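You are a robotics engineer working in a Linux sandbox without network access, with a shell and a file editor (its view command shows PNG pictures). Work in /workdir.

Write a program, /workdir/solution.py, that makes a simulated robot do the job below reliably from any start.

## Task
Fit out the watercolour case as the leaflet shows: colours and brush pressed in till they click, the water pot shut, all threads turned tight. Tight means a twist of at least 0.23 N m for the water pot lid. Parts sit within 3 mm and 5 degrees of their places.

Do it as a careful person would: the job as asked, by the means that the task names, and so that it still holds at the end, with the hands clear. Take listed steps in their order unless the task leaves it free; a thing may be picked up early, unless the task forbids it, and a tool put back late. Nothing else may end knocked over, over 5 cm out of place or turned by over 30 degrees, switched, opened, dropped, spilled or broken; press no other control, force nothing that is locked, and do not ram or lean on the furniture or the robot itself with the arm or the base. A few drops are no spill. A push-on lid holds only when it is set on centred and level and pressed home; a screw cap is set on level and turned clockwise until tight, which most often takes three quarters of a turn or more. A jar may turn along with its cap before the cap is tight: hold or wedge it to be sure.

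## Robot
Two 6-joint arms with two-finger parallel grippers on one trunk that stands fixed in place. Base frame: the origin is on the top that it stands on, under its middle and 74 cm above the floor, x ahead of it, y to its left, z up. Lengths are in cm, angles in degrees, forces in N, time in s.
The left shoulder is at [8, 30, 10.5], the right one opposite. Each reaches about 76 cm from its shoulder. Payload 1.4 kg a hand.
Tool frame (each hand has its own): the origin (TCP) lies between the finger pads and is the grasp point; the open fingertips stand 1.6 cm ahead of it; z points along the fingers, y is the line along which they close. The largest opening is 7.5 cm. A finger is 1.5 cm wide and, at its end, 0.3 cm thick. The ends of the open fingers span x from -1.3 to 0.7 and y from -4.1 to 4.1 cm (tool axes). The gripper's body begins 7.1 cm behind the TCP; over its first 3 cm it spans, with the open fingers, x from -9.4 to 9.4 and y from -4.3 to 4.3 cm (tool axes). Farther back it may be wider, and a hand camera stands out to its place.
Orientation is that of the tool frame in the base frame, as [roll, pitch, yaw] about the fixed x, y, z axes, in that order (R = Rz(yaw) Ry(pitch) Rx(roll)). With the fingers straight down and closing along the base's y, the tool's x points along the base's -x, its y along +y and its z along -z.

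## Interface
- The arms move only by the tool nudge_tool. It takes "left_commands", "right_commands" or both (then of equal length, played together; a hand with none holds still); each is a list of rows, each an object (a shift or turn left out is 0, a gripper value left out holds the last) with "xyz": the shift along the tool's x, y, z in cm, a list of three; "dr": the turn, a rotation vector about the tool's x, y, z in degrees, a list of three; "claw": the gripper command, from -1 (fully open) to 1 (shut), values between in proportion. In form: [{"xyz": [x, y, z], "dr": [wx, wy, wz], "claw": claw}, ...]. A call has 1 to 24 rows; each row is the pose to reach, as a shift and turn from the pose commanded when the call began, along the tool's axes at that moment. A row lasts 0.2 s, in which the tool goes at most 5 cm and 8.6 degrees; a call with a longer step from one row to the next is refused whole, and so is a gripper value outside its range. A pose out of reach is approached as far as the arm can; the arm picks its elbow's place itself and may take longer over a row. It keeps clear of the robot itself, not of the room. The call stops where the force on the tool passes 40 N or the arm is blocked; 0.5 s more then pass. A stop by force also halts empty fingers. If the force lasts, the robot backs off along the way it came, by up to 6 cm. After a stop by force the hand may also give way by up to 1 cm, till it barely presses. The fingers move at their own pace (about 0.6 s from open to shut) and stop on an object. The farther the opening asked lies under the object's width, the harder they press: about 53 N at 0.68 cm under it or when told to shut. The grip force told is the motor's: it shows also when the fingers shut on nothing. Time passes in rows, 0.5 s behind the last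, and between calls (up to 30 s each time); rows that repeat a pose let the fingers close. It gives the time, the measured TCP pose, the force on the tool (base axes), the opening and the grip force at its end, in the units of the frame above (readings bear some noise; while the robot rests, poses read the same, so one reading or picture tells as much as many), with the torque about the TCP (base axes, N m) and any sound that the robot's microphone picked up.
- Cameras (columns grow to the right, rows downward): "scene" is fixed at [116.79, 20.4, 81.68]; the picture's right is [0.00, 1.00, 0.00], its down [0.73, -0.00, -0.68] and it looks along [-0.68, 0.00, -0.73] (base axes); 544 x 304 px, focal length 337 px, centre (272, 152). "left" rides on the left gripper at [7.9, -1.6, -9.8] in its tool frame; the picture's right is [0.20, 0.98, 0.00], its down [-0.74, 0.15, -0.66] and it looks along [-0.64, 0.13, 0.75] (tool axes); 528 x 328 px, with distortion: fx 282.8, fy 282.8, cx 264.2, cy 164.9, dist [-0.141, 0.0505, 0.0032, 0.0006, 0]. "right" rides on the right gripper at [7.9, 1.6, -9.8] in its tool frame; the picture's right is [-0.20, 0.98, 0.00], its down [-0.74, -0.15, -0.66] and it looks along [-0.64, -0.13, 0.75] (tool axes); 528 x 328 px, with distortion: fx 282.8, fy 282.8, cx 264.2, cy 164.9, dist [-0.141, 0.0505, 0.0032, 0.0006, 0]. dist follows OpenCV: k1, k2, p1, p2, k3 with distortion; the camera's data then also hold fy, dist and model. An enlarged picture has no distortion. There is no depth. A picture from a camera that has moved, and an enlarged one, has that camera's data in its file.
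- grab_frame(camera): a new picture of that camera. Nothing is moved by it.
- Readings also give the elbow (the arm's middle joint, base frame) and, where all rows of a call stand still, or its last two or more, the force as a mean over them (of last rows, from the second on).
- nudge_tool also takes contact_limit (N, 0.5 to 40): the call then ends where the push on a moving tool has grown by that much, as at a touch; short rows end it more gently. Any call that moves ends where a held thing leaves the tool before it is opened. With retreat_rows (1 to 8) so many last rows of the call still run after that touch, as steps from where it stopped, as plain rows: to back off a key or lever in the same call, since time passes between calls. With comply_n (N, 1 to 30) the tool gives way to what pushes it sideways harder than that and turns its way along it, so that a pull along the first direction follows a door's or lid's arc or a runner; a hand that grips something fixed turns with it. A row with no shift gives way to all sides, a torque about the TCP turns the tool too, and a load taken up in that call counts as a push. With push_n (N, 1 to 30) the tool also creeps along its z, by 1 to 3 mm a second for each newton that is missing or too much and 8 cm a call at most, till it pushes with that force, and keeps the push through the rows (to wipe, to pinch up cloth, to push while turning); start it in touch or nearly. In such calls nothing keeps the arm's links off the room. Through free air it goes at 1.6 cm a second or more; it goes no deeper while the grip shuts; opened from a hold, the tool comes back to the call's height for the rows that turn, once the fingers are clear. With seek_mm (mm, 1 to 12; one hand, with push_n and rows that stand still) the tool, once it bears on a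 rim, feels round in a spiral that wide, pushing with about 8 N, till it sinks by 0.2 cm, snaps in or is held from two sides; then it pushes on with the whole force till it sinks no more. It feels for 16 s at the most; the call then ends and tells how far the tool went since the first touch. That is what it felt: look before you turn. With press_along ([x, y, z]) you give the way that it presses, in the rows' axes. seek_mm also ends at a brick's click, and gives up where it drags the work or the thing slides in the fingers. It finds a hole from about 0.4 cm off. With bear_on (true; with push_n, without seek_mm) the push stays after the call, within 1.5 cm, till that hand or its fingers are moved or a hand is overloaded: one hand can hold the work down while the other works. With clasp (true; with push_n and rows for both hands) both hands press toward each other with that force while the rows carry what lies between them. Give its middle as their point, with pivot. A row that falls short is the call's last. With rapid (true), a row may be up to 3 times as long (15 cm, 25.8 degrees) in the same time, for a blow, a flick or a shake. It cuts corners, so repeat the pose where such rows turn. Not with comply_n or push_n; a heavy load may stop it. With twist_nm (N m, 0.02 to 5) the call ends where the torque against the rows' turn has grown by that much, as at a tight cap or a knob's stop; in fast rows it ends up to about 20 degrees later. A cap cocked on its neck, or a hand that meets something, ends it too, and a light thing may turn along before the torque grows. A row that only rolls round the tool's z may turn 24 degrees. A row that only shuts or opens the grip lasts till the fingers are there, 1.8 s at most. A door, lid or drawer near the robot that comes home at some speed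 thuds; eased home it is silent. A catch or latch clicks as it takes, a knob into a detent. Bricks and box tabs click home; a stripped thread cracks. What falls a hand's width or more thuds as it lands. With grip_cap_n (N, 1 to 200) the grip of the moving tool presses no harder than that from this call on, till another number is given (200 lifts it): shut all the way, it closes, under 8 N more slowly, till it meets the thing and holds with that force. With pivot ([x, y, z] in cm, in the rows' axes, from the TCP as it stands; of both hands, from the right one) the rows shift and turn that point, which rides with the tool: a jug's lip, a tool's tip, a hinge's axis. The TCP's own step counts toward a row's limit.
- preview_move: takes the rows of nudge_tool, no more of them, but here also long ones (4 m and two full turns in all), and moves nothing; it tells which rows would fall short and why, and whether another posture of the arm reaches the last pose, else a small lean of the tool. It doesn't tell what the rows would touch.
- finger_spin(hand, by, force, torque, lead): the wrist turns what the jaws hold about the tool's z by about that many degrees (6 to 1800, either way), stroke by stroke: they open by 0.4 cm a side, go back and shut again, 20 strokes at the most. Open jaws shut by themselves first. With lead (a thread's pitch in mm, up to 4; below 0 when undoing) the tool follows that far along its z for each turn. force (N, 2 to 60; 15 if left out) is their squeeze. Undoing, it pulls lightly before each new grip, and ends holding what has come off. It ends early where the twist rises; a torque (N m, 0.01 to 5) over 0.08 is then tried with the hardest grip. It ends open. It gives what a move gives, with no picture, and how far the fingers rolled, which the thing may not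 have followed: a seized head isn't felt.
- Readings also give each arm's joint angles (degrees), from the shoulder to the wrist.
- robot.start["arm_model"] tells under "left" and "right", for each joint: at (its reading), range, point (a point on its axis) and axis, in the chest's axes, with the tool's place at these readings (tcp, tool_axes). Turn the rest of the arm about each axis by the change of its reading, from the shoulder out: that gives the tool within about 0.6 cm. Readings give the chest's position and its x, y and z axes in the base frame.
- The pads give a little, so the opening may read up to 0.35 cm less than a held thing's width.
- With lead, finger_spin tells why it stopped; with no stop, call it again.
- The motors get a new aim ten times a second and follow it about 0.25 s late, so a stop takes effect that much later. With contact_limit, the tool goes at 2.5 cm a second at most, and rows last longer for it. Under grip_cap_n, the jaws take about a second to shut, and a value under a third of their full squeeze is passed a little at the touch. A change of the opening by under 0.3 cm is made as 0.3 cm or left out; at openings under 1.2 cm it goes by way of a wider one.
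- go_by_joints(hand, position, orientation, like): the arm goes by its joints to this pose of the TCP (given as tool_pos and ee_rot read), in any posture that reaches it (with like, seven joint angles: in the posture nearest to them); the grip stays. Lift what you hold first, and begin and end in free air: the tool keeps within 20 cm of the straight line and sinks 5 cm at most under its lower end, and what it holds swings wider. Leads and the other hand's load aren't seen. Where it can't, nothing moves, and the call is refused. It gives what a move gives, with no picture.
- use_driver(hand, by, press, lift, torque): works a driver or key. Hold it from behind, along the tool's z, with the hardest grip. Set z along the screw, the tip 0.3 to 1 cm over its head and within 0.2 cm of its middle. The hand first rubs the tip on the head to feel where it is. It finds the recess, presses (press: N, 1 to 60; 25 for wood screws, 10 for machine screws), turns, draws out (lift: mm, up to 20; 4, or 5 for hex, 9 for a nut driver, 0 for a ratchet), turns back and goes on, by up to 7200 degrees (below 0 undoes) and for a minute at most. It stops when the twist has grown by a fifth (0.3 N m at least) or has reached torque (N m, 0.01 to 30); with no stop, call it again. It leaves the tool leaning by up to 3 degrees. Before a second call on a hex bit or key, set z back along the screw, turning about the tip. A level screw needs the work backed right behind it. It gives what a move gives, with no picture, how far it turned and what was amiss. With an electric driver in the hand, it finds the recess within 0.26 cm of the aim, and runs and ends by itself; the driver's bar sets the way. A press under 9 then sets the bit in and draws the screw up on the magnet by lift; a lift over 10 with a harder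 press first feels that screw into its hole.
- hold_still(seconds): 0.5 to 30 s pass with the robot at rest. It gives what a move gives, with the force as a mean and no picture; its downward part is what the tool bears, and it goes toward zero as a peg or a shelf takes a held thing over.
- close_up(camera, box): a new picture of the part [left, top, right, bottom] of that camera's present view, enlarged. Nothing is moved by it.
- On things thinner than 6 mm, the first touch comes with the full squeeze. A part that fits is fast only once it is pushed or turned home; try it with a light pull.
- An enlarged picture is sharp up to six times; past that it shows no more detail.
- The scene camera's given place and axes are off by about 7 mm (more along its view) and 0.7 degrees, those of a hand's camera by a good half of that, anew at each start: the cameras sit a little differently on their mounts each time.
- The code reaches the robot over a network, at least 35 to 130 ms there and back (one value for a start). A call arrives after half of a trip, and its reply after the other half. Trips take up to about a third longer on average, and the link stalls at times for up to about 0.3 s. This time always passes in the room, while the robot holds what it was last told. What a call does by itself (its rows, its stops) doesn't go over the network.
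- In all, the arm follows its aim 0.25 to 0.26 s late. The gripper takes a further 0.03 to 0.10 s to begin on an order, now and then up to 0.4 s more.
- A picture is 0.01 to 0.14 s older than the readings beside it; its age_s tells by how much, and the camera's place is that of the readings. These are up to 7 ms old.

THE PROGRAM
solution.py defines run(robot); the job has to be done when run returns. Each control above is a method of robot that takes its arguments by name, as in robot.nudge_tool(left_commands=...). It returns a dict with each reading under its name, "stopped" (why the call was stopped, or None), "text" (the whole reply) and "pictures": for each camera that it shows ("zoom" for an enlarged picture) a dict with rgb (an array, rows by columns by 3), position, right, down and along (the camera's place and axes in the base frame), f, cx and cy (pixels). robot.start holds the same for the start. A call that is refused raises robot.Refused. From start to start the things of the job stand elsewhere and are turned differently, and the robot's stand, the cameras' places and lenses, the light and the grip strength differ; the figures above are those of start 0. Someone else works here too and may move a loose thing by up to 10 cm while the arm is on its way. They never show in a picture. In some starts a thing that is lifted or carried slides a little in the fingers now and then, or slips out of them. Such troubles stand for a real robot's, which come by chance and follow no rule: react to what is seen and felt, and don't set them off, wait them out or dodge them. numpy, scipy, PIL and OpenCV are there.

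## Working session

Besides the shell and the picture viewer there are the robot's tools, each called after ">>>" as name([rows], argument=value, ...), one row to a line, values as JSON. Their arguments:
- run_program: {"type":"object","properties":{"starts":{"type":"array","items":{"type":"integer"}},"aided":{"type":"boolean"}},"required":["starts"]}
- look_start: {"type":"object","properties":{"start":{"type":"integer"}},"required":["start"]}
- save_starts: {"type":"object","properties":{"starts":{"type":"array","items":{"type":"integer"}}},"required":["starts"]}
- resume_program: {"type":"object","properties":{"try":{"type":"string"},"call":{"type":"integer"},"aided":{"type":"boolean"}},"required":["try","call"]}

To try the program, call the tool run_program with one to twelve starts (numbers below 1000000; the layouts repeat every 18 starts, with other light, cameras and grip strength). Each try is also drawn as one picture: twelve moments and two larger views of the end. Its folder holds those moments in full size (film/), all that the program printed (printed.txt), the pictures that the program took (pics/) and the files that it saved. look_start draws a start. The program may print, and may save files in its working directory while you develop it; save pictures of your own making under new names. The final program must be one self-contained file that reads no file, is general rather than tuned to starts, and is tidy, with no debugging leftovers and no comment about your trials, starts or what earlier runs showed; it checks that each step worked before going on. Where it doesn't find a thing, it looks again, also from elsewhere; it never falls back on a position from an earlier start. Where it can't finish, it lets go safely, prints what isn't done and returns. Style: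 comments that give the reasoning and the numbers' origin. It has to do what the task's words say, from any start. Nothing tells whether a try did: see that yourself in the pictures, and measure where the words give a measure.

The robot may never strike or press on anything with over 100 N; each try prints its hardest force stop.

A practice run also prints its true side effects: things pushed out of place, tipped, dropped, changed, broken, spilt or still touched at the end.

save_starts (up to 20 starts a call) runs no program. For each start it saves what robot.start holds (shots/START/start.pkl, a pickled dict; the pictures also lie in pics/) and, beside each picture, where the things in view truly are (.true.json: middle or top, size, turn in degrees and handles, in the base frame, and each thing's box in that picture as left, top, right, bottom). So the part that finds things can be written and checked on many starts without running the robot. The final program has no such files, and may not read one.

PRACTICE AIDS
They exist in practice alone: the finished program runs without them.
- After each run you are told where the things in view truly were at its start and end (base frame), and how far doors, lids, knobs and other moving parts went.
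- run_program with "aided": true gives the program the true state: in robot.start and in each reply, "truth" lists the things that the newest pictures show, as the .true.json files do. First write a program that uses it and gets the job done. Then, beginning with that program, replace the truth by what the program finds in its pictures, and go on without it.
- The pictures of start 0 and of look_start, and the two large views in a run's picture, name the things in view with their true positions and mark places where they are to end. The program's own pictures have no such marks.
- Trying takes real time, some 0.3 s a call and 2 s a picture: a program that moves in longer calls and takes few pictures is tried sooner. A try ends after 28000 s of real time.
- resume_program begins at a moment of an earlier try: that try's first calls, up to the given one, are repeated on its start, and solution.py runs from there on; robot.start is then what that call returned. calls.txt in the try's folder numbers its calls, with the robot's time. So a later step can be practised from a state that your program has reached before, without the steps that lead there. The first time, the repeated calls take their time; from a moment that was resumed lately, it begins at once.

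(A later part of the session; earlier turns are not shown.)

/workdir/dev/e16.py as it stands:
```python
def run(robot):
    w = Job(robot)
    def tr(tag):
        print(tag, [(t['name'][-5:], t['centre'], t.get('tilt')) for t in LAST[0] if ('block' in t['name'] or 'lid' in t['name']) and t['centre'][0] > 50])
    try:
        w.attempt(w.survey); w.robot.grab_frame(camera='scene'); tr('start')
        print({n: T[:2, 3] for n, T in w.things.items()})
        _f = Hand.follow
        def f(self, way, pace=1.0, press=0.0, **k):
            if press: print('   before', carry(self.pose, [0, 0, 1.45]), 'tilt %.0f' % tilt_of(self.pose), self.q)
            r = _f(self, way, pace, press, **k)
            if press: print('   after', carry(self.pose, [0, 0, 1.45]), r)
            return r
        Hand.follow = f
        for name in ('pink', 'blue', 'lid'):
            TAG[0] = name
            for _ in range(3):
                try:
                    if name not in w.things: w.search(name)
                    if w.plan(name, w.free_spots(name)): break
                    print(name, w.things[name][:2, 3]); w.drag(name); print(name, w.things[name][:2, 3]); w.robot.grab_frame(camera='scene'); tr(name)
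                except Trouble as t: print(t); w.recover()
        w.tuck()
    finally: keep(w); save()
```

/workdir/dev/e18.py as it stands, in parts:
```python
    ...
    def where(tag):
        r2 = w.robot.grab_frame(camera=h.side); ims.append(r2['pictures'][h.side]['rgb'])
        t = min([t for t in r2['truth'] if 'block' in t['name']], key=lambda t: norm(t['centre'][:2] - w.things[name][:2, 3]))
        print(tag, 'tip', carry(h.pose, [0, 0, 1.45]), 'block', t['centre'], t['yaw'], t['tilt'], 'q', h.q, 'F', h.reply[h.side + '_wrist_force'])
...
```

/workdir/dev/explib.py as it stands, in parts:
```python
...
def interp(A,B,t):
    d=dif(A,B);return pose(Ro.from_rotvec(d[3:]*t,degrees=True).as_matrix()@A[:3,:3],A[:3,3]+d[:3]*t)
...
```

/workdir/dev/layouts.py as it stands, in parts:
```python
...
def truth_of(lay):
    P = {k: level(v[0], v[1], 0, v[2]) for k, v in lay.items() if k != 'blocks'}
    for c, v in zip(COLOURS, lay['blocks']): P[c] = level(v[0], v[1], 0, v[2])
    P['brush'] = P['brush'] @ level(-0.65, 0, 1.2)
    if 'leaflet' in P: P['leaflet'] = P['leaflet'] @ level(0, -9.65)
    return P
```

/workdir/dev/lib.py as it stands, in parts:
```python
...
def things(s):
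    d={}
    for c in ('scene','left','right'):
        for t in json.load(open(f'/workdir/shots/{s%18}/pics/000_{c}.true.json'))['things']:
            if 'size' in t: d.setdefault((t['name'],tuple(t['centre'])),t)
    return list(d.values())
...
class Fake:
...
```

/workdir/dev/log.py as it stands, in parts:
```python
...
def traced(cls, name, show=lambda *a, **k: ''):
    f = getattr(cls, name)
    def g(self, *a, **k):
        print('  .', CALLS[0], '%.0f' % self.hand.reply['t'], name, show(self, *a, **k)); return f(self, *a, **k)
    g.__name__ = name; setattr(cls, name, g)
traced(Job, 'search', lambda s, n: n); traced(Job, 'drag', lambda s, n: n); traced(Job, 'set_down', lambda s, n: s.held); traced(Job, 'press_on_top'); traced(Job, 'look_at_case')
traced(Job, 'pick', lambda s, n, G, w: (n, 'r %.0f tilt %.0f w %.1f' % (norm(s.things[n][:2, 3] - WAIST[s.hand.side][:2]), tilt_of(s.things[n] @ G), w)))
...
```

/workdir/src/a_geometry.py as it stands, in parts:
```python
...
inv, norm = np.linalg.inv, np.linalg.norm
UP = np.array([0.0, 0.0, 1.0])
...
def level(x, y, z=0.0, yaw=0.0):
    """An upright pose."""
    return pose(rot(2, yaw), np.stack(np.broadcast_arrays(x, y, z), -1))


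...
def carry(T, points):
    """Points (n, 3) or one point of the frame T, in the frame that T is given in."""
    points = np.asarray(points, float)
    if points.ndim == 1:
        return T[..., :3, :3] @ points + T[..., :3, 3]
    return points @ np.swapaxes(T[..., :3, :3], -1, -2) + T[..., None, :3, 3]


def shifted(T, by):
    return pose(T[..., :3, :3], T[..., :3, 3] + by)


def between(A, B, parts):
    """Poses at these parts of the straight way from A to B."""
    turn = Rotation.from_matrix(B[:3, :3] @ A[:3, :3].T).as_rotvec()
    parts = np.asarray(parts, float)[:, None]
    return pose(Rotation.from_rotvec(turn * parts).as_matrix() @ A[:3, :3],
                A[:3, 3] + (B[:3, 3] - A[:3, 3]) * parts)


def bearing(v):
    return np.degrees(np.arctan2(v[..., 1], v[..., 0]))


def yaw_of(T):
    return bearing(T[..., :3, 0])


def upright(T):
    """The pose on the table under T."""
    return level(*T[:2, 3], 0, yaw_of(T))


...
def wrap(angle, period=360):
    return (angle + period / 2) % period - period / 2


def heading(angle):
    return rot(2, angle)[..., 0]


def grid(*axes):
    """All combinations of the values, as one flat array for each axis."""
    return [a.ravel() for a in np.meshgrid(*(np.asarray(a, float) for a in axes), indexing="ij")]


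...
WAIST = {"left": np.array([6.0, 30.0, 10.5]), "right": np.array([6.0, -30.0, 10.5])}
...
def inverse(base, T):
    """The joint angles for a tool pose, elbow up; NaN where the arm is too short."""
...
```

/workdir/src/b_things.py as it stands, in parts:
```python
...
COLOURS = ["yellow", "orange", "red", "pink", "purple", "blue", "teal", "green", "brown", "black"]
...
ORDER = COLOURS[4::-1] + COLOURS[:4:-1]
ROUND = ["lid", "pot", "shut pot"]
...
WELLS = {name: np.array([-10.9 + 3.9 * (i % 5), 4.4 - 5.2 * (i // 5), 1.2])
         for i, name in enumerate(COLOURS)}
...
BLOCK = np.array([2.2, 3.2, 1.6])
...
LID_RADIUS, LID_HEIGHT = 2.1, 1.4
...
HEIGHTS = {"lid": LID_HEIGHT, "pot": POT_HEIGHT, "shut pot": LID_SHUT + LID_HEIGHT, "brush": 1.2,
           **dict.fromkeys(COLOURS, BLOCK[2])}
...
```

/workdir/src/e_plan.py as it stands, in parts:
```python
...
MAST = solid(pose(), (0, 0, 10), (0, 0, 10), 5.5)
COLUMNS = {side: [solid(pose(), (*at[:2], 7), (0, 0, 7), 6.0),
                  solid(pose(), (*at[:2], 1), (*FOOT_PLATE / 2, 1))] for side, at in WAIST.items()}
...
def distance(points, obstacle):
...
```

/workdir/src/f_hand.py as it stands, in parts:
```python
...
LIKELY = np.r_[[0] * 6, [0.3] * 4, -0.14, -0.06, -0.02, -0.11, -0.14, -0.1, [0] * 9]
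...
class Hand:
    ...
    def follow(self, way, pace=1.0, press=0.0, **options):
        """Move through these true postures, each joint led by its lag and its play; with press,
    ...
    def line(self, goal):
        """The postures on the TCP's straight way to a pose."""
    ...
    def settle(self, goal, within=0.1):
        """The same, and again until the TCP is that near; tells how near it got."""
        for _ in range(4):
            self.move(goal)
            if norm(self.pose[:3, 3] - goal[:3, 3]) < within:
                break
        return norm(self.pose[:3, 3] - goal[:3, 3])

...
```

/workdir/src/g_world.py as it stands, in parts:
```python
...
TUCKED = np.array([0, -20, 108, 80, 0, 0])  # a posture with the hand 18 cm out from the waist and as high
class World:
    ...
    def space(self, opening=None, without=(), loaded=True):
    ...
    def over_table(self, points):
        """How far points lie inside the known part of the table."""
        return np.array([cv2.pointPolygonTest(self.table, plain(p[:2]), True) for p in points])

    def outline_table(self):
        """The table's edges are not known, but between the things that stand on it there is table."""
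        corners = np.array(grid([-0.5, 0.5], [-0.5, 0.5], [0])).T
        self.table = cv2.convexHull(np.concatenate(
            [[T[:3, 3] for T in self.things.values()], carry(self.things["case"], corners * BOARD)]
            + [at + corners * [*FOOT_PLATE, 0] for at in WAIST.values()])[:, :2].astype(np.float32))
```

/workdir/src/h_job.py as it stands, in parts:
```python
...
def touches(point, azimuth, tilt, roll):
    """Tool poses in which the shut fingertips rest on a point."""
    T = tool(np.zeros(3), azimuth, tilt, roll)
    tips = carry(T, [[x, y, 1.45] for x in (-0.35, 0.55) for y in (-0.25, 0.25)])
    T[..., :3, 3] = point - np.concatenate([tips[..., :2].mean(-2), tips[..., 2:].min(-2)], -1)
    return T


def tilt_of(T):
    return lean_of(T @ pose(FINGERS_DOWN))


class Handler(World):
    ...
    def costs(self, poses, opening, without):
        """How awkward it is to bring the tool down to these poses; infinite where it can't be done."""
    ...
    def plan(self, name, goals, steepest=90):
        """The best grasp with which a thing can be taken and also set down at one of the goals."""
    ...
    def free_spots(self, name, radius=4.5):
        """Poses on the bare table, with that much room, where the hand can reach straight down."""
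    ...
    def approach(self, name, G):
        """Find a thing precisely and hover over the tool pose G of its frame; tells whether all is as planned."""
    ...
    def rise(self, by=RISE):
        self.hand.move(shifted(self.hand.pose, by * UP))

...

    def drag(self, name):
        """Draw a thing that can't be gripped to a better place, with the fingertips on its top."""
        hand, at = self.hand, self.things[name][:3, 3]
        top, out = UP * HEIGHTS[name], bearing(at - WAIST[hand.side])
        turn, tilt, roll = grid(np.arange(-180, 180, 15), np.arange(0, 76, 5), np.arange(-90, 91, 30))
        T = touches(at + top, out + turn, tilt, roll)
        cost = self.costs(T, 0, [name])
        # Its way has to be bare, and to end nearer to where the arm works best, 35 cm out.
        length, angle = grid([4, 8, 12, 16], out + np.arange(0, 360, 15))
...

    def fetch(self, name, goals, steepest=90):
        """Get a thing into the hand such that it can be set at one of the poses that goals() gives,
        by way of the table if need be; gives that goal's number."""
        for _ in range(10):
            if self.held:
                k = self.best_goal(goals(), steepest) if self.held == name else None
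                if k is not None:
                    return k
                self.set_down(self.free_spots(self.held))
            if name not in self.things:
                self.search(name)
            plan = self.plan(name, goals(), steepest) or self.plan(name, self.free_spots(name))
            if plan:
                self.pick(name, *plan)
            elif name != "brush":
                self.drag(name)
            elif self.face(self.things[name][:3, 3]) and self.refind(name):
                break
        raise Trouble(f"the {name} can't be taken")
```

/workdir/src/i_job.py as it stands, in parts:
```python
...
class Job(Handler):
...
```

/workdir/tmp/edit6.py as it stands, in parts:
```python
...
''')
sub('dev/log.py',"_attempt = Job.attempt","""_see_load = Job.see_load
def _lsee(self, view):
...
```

View /workdir/tmp/a.png

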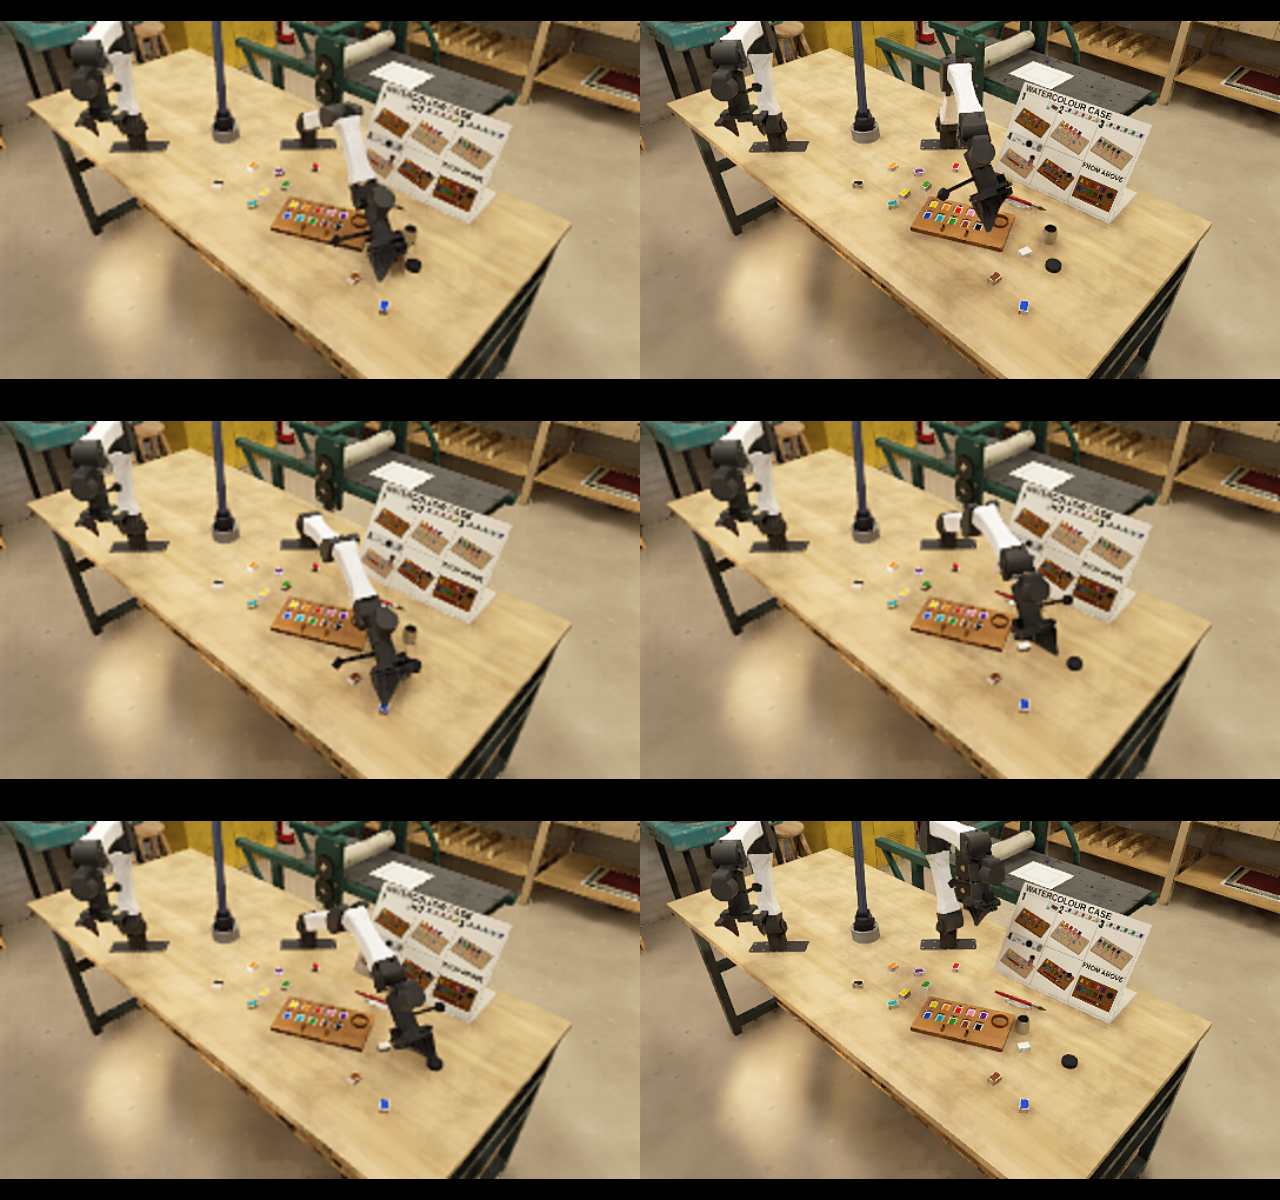

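```bash
cd /workdir && cat > tmp/edit7.py <<'E'
from dev.ed import *
f='h_job'
cut(f,"    def drag(self","    def fetch",'''    def plan_drag(self, name):
        """How to draw a thing that can't be gripped to a better place: a tool pose in which the back
        of the shut fingers lies over its far edge, and the shift. None if there is no way."""
        waist, at = WAIST[self.hand.side], self.things[name][:3, 3]
        out = bearing(at - waist)
        azimuth, tilt, roll = grid(out + np.arange(-180, 180, 7.5), [0, 10, 20, 30, 36, 42, *range(48, 69, 3)], [-90, 90])
        edge = LID_RADIUS + 0 * tilt if name in ROUND else np.abs(heading(azimuth - yaw_of(self.things[name]))) @ BLOCK / 2
        obstacles = self.space(without=[name]).obstacles + [MAST] + sum(COLUMNS.values(), [])
        # The less the fingertips reach past that edge, the shorter the stroke. On a block's top they
        # slip about as easily as it slides, and it tips over if they get near its front edge.
        for past, lengths in ((1.5, [4, 8, 12]), (1.0, [4, 8, 12]), (0.5, [3]), (-0.5, [1.5]), (-1.1, [1.0])):
            slope = np.radians(79 - tilt)  # the fingers thicken by 11 degrees
            height = np.clip(HEIGHTS[name] - past * np.tan(slope), 0.6, HEIGHTS[name])
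            T = touches(at + (edge + past)[:, None] * heading(azimuth) + height[:, None] * UP, azimuth, tilt, roll)
            cost = self.costs(T, 0, [name])
            # Its way has to be bare, and to end nearer to where the arm works best, 35 cm out.
            length, angle = grid(lengths, out + np.arange(0, 360, 10))
            shifts = length[:, None] * heading(angle)
            ways = at + 0.5 * UP + shifts[:, None] * np.linspace(0.25, 1, 8)[:, None]
            room = np.min([distance(ways, o) for o in obstacles], axis=0)
            gain = abs(norm((at - waist)[:2]) - 35) - np.abs(norm((at + shifts - waist)[:, :2], axis=1) - 35)
            gain += 2 * (np.minimum(room[:, -1], 4) - min(4, *(distance(at + 0.5 * UP, o) for o in obstacles)))
            fair = (room.min(1) > 2.4) & (self.over_table(at + shifts) > -1) & (gain > 0.3 * length)
            for shift in shifts[fair][np.argsort(-gain[fair])]:
                aslant = np.abs(wrap(azimuth - bearing(-shift)))
                total = np.where(aslant < 32, cost + (aslant / 15) ** 2, np.inf)
                for part in (0.25, 0.5, 0.75, 1):
                    total[total < np.inf] += self.costs(shifted(T[total < np.inf], part * shift), 0, [name]) / 2
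                if total.min() < np.inf:
                    return T[total.argmin()], shift
        return None

    def drag(self, name, T, shift):
        hand, at = self.hand, self.things[name][:3, 3]
        hand.grip = 1
        if self.approach(name, inv(self.things[name]) @ T):
            T = shifted(T, self.things[name][:3, 3] - at)
            hand.settle(shifted(T, 1.6 * UP), 0.25)
            # Where the fingertips can't get far below the edge, they have to bear on it.
            press = np.interp(carry(T, [0, 0, 1.45])[2], [0.9, 1.7], [0, 3])
            hand.follow(hand.line(T), 0.15, press)
            hand.follow(inverse(hand.base, between(T, shifted(T, shift), np.linspace(0.05, 1, 20))), 0.25, press)
            self.things[name] = shifted(self.things[name], shift)
            self.rise()

''')
sub(f,'''            elif name != "brush":
                self.drag(name)
''','''            elif name != "brush" and (plan := self.plan_drag(name)):
                self.drag(name, *plan)
''')
sub('dev/log.py',"traced(Job, 'drag', lambda s, n: n)","traced(Job, 'drag', lambda s, n, T, d: (n, s.things[n][:2, 3], 'tilt %.0f' % tilt_of(T), 'past %.1f' % norm((carry(T, [0, 0, 1.45]) - s.things[n][:3, 3])[:2]), d[:2]))")
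sub('dev/e16.py',"for _ in range(3):","for _ in range(7):")
sub('dev/e16.py',"print(name, w.things[name][:2, 3]); w.drag(name); print(name, w.things[name][:2, 3]);","p = w.plan_drag(name)\n                    if not p: print('no drag', name); break\n                    w.drag(name, *p);")
sub('dev/e16.py',"print({n: T[:2, 3] for n, T in w.things.items()})","")
sub('dev/e16.py',"        Hand.follow = f\n","")
sub('dev/e16.py',"and t['centre'][0] > 50]","and norm(t['centre'][:2] - w.things.get(tag, w.things['blue'])[:2, 3]) < 13]")
E
./py tmp/edit7.py; ./mk dev/log.py dev/e16.py; cat > tmp/p1.py <<'E'
from dev.lib import *
def world(s, P=None):
    w=Job(Fake(s)); P=P or truth_of(LAYOUTS[s]); P.setdefault('rest',upright(P['brush'])); w.things=P
    w.hand,w.other=sorted(w.hands.values(), key=lambda h: norm(P['case'][:3,3]-WAIST[h.side]))
    for h in w.hands.values(): h.errors=LIKELY.copy()
    w.other.read=TUCKED+np.array([70*(1 if w.other.side=='right' else -1),0,0,0,0,0.]); w.outline_table(); return w
if __name__=='__main__':
  for s in range(18):
    w=world(s); out=[]
    for name in ORDER+['brush','pot','lid']:
        for k in range(10):
            if w.plan(name,w.free_spots(name)): break
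            t=time.time(); p=name!='brush' and w.plan_drag(name)
            r=norm(w.things[name][:2,3]-WAIST[w.hand.side][:2])
            if not p: out.append(f'{name} r{r:.0f} FAIL'); break
            out.append(f'{name} r{r:.1f} t{tilt_of(p[0]):.0f} L{norm(p[1]):.1f} ({time.time()-t:.1f}s)'); w.things[name]=shifted(w.things[name],p[1])
        if name in COLOURS: w.things[name]=w.things['case']@level(*WELLS[name])
        else: del w.things[name]
    print(s,out)
E
./py tmp/p1.py
```

```text
0 ['pink r64.3 t42 L8.0 (0.0s)', 'blue r75.6 t66 L1.5 (0.5s)', 'blue r74.1 t66 L8.0 (0.4s)', 'blue r66.1 t48 L12.0 (0.1s)']
1 ['black r9.2 t30 L12.0 (0.2s)']
2 ['pink r68.0 t48 L1.5 (0.3s)', 'pink r66.5 t51 L8.0 (0.0s)', 'pink r58.5 t30 L4.0 (0.0s)', 'blue r71 FAIL', 'lid r65.7 t63 L3.0 (0.5s)', 'lid r62.7 t51 L12.0 (0.0s)']
3 ['blue r70.7 t57 L12.0 (0.0s)']
4 ['blue r68.4 t51 L12.0 (0.1s)']
5 ['pink r66.4 t57 L12.0 (0.0s)', 'blue r70.2 t54 L12.0 (0.0s)']
6 ['black r32.4 t54 L8.0 (0.2s)']
7 ['yellow r26.0 t30 L4.0 (0.5s)', 'black r50.7 t42 L12.0 (0.2s)']
8 ['pink r64.3 t42 L12.0 (0.0s)', 'blue r67.9 t48 L12.0 (0.0s)']
9 ['pink r64 FAIL', 'brown r54.1 t48 L1.0 (0.3s)', 'brown r53 FAIL', 'blue r73 FAIL', 'pot r53 FAIL', 'lid r60 FAIL']
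10 []
11 ['lid r66.5 t48 L12.0 (0.0s)']
12 ['pink r67.7 t48 L12.0 (0.0s)', 'brown r65.7 t42 L12.0 (0.1s)', 'blue r76.2 t66 L1.0 (0.6s)', 'blue r75.2 t66 L1.5 (0.5s)', 'blue r73.7 t66 L8.0 (0.1s)', 'blue r65.7 t42 L12.0 (0.0s)', 'lid r66.2 t48 L12.0 (0.1s)']
13 []
14 ['blue r71.0 t60 L12.0 (0.0s)']
15 ['pink r65.3 t48 L12.0 (0.0s)', 'brown r58.2 t48 L8.0 (0.1s)', 'blue r68 FAIL', 'lid r64 FAIL']
16 ['lid r65.9 t48 L12.0 (0.1s)']
17 ['blue r71.6 t60 L12.0 (0.0s)']
```

```bash
cd /workdir && wc -l src/*.py dev/*.py && cat src/a_geometry.py src/b_things.py
```

```text
   164 src/a_geometry.py
    68 src/b_things.py
   122 src/c1_view.py
   315 src/c2_find.py
    49 src/c3_held.py
   142 src/e_plan.py
   267 src/f_hand.py
   287 src/g_world.py
   273 src/h_job.py
   320 src/i_job.py
    11 dev/data.py
    22 dev/e1.py
    35 dev/e10.py
    23 dev/e11.py
    27 dev/e12.py
    18 dev/e13.py
    18 dev/e14.py
    15 dev/e15.py
    25 dev/e16.py
    22 dev/e17.py
    16 dev/e18.py
    26 dev/e2.py
    27 dev/e3.py
    36 dev/e4.py
    58 dev/e5.py
    14 dev/e6.py
    41 dev/e7.py
    19 dev/e8.py
    33 dev/e9.py
     7 dev/ed.py
    94 dev/explib.py
     8 dev/layouts.py
    47 dev/lib.py
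    75 dev/log.py
    19 dev/pics.py
    29 dev/vis0.py
  2772 total
import contextlib
import itertools

import cv2
import numpy as np
from scipy.ndimage import gaussian_filter1d, map_coordinates
from scipy.optimize import least_squares, linear_sum_assignment
from scipy.spatial.transform import Rotation

# ======================================================================================
# Geometry. Lengths are in cm, angles in degrees; a pose is a 4x4 matrix, and most of the
# helpers also take stacks of them.
# ======================================================================================

inv, norm = np.linalg.inv, np.linalg.norm
UP = np.array([0.0, 0.0, 1.0])


class Trouble(Exception):
    """A step did not work; the message says which."""


def rot(axis, angle):
    """Rotation about the x, y or z axis (0, 1, 2)."""
    c, s = np.cos(np.radians(angle)), np.sin(np.radians(angle))
    i, j = (axis + 1) % 3, (axis + 2) % 3
    R = np.zeros(np.shape(angle) + (3, 3))
    R[..., axis, axis] = 1
    R[..., i, i], R[..., j, j], R[..., j, i], R[..., i, j] = c, c, s, -s
    return R


def pose(R=np.eye(3), p=(0, 0, 0)):
    T = np.zeros(np.broadcast_shapes(np.shape(R)[:-2], np.shape(p)[:-1]) + (4, 4))
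    T[..., :3, :3], T[..., :3, 3], T[..., 3, 3] = R, p, 1
    return T


def level(x, y, z=0.0, yaw=0.0):
    """An upright pose."""
    return pose(rot(2, yaw), np.stack(np.broadcast_arrays(x, y, z), -1))


def twist(x):
    """The pose of a shift x[:3] and a rotation vector x[3:6]."""
    return pose(cv2.Rodrigues(np.radians(np.asarray(x[3:6], float)))[0], x[:3])


def untwist(T):
    return np.concatenate([T[..., :3, 3], Rotation.from_matrix(T[..., :3, :3]).as_rotvec(degrees=True)], -1)


def carry(T, points):
    """Points (n, 3) or one point of the frame T, in the frame that T is given in."""
    points = np.asarray(points, float)
    if points.ndim == 1:
        return T[..., :3, :3] @ points + T[..., :3, 3]
    return points @ np.swapaxes(T[..., :3, :3], -1, -2) + T[..., None, :3, 3]


def shifted(T, by):
    return pose(T[..., :3, :3], T[..., :3, 3] + by)


def between(A, B, parts):
    """Poses at these parts of the straight way from A to B."""
    turn = Rotation.from_matrix(B[:3, :3] @ A[:3, :3].T).as_rotvec()
    parts = np.asarray(parts, float)[:, None]
    return pose(Rotation.from_rotvec(turn * parts).as_matrix() @ A[:3, :3],
                A[:3, 3] + (B[:3, 3] - A[:3, 3]) * parts)


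def bearing(v):
    return np.degrees(np.arctan2(v[..., 1], v[..., 0]))


def yaw_of(T):
    return bearing(T[..., :3, 0])


def upright(T):
    """The pose on the table under T."""
    return level(*T[:2, 3], 0, yaw_of(T))


def lean_of(T):
    return np.degrees(np.arccos(np.clip(T[..., 2, 2], -1, 1)))


def wrap(angle, period=360):
    return (angle + period / 2) % period - period / 2


def heading(angle):
    return rot(2, angle)[..., 0]


def grid(*axes):
    """All combinations of the values, as one flat array for each axis."""
    return [a.ravel() for a in np.meshgrid(*(np.asarray(a, float) for a in axes), indexing="ij")]


# The arm's links and joint ranges, as robot.start["arm_model"] gives them. The six joints are
# counted so that both arms share one model: waist, shoulder, elbow, wrist pitch, yaw and roll.
MIRROR = {"left": -1, "right": 1}
WAIST = {"left": np.array([6.0, 30.0, 10.5]), "right": np.array([6.0, -30.0, 10.5])}
SHOULDER, UPPER_ARM, FOREARM = np.array([2.0, 0, 0]), 26.4, np.array([24.5, 0, 6.0])
WRIST_LINK, WRIST_TO_TCP = np.array([0, 0, -7.4]), np.array([4.4, 0, 16.625])
LOWEST = np.array([-148, -88, 13.8, -88, -88, -118])  # at 13.8 the elbow is straight
HIGHEST = np.array([148, 118, 175, 88, 88, 118])
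FINGERS_DOWN = np.diag([-1.0, 1.0, -1.0])


def tool(point, azimuth, tilt=0.0, roll=0.0):
    """A tool pose: the fingers lean by tilt toward azimuth. At roll 0 they close along a level
    line and the camera rides on the side away from azimuth."""
    return pose(rot(2, azimuth) @ rot(1, -np.asarray(tilt)) @ FINGERS_DOWN @ rot(2, roll), point)


def links(base, q):
    """Shoulder, elbow and wrist points and the tool pose, for an arm with its waist at base."""
    q = np.moveaxis(np.asarray(q, float), -1, 0)
    waist = base[:3, :3] @ rot(2, q[0])
    shoulder = base[:3, 3] + waist @ SHOULDER
    elbow = shoulder + waist @ rot(1, q[1]) @ (UP * UPPER_ARM)
    wrist = elbow + waist @ rot(1, q[1] + q[2] - 90) @ FOREARM
    pitched = waist @ rot(1, q[1] + q[2] + q[3] - 180)
    R = pitched @ rot(0, -q[4]) @ FINGERS_DOWN @ rot(2, q[5])
    return shoulder, elbow, wrist, pose(R, wrist + pitched @ WRIST_LINK + R @ WRIST_TO_TCP)


def forward(base, q):
    return links(base, q)[3]


def inverse(base, T):
    """The joint angles for a tool pose, elbow up; NaN where the arm is too short."""
    T = inv(base) @ T
    R = T[..., :3, :3]
    w = T[..., :3, 3] - R @ WRIST_TO_TCP
    waist = bearing(w)
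    B = rot(2, -waist) @ R @ FINGERS_DOWN
    pitch = np.degrees(np.arctan2(B[..., 0, 2], B[..., 2, 2]))
    yaw = np.degrees(np.arcsin(np.clip(B[..., 1, 2], -1, 1)))
    roll = -np.degrees(np.arctan2(B[..., 1, 0], B[..., 1, 1]))
    w = (rot(2, -waist) @ w[..., None])[..., 0] - SHOULDER - rot(1, pitch) @ WRIST_LINK
    a, b = UPPER_ARM, norm(FOREARM)
    cosine = ((w ** 2).sum(-1) - a * a - b * b) / (2 * a * b)
    bend = np.arccos(np.where(np.abs(cosine) <= 1, cosine, np.nan))
    shoulder = np.degrees(np.arctan2(w[..., 0], w[..., 2])
                          - np.arctan2(b * np.sin(bend), a + b * np.cos(bend)))
    elbow = np.degrees(bend + np.arctan2(FOREARM[2], FOREARM[0]))
    return np.stack([waist, shoulder, elbow, wrap(pitch + 180 - shoulder - elbow), yaw, roll], -1)


def leeway(q):
    """How far the nearest joint is from the end of its range; negative when out of reach."""
    return np.nan_to_num(np.minimum(q - LOWEST, HIGHEST - q), nan=-99).min(-1)


def jacobian(base, q):
    """The TCP's shift and turn (base axes) for one degree of each joint, a column each."""
    T, moved = forward(base, q), forward(base, q + 0.01 * np.eye(6))
    return untwist(pose(moved[:, :3, :3] @ T[:3, :3].T, moved[:, :3, 3] - T[:3, 3])).T / 0.01


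# ======================================================================================
# The things of the job. Sizes are measured in pictures of them. The case's frame lies on the
# table under the middle of its board, with x along its length toward the ring.
# ======================================================================================

COLOURS = ["yellow", "orange", "red", "pink", "purple", "blue", "teal", "green", "brown", "black"]
# The leaflet lists the back row, then the front row, each from the ring's end.
ORDER = COLOURS[4::-1] + COLOURS[:4:-1]
ROUND = ["lid", "pot", "shut pot"]
LOOSE = COLOURS + ["brush"] + ROUND
BOARD = np.array([27.0, 15.0, 1.6])
WELLS = {name: np.array([-10.9 + 3.9 * (i % 5), 4.4 - 5.2 * (i // 5), 1.2])
         for i, name in enumerate(COLOURS)}
LABEL = np.array([1.73, 2.64])  # the colour on a well's floor
BLOCK = np.array([2.2, 3.2, 1.6])
SNAP = 0.1  # how far a block sinks below the well's floor as it clicks
PAINT = np.array([1.9, 2.9])  # the colour on a block's white top
RING, RING_RADIUS, RING_TOP = np.array([10.1, 2.6, 1.6]), 2.45, 2.7
CLIPS, CLIP_TOP = np.array([[-4.3, -5.6, 0.0], [2.7, -5.6, 0.0]]), 3.0
POT_RADIUS, POT_HEIGHT, MOUTH_RADIUS = 2.0, 4.4, 1.58
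LID_RADIUS, LID_HEIGHT = 2.1, 1.4
LID_SET, LID_SHUT = 4.1, 3.65  # the height of its lower rim when set on the pot, and when screwed down
PITCH = 0.32  # how far it sinks in a turn
HEIGHTS = {"lid": LID_HEIGHT, "pot": POT_HEIGHT, "shut pot": LID_SHUT + LID_HEIGHT, "brush": 1.2,
           **dict.fromkeys(COLOURS, BLOCK[2])}
# The brush's frame lies under its axis, halfway between the places that the clips take.
BRUSH_RADIUS, BRUSH_ENDS, HANDLE_END = 0.6, (-8.0, 9.3), 4.5
BRUSH_SEAT, REST_HEIGHT = np.array([-0.8, -5.6, 2.07]), 1.2
LEAFLET, LEAFLET_LEAN, LEAFLET_FOOT = np.array([42.0, 30.0]), 28.0, 19.3
FOOT_PLATE = np.array([7.2, 20.0])  # the dark plate that each arm stands on


def solid(T, centre, half, radius=0.0, margin=0.0):
    """An obstacle: a box in the frame T whose upright edges are rounded by radius."""
    return inv(T @ pose(p=centre)), np.array(half, float), radius, margin


def solids_of(name, T):
    """The obstacles that stand for a thing at the pose T."""
    if name == "case":
        return [solid(T, UP * BOARD[2] / 2, BOARD / 2),
                solid(T, RING, (0, 0, RING_TOP - RING[2]), RING_RADIUS)] + [
                    solid(T, clip, (0.3, 0.85, CLIP_TOP)) for clip in CLIPS]
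    if name == "leaflet":
        # It falls over at a touch and is only seen from afar, hence the margin.
        board = T @ pose(rot(0, -LEAFLET_LEAN))
        return [solid(board, UP * LEAFLET[1] / 2, (LEAFLET[0] / 2, 0.2, LEAFLET[1] / 2), 0, 1.5),
                solid(T, (0, LEAFLET_FOOT / 2, 0), (LEAFLET[0] / 2, LEAFLET_FOOT / 2, 0.4))]
    if name in ROUND:
        return [solid(T, UP * HEIGHTS[name] / 2, UP * HEIGHTS[name] / 2, POT_RADIUS if name == "pot" else LID_RADIUS)]
    if name == "brush":
        a, b = BRUSH_ENDS
        return [solid(T, ((a + b) / 2, 0, BRUSH_RADIUS), ((b - a) / 2, BRUSH_RADIUS, BRUSH_RADIUS))]
    if name == "rest":
        return [solid(T, (0, 0, 0.15), (4.1, 1.2, 0.15))] + [
            solid(T, (x, 0, 0.85), (0.6, 1.2, 0.85)) for x in (-3.5, 3.5)]
    return [solid(T, UP * BLOCK[2] / 2, BLOCK / 2)]


def balls_of(name):
    """Balls (x, y, z, radius) in a thing's frame that stand for it while it is carried."""
    if name == "brush":
        return np.array([[x, 0, BRUSH_RADIUS, BRUSH_RADIUS] for x in np.linspace(*BRUSH_ENDS, 12)])
    if name in ROUND:
        return np.array([[*(1.5 * heading(a))[:2], 0.6, 0.6] for a in range(0, 360, 45)])
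    return np.array([[x, y, 0.6, 0.6] for x in (-0.6, 0.6) for y in (-1.1, 0, 1.1)])
```

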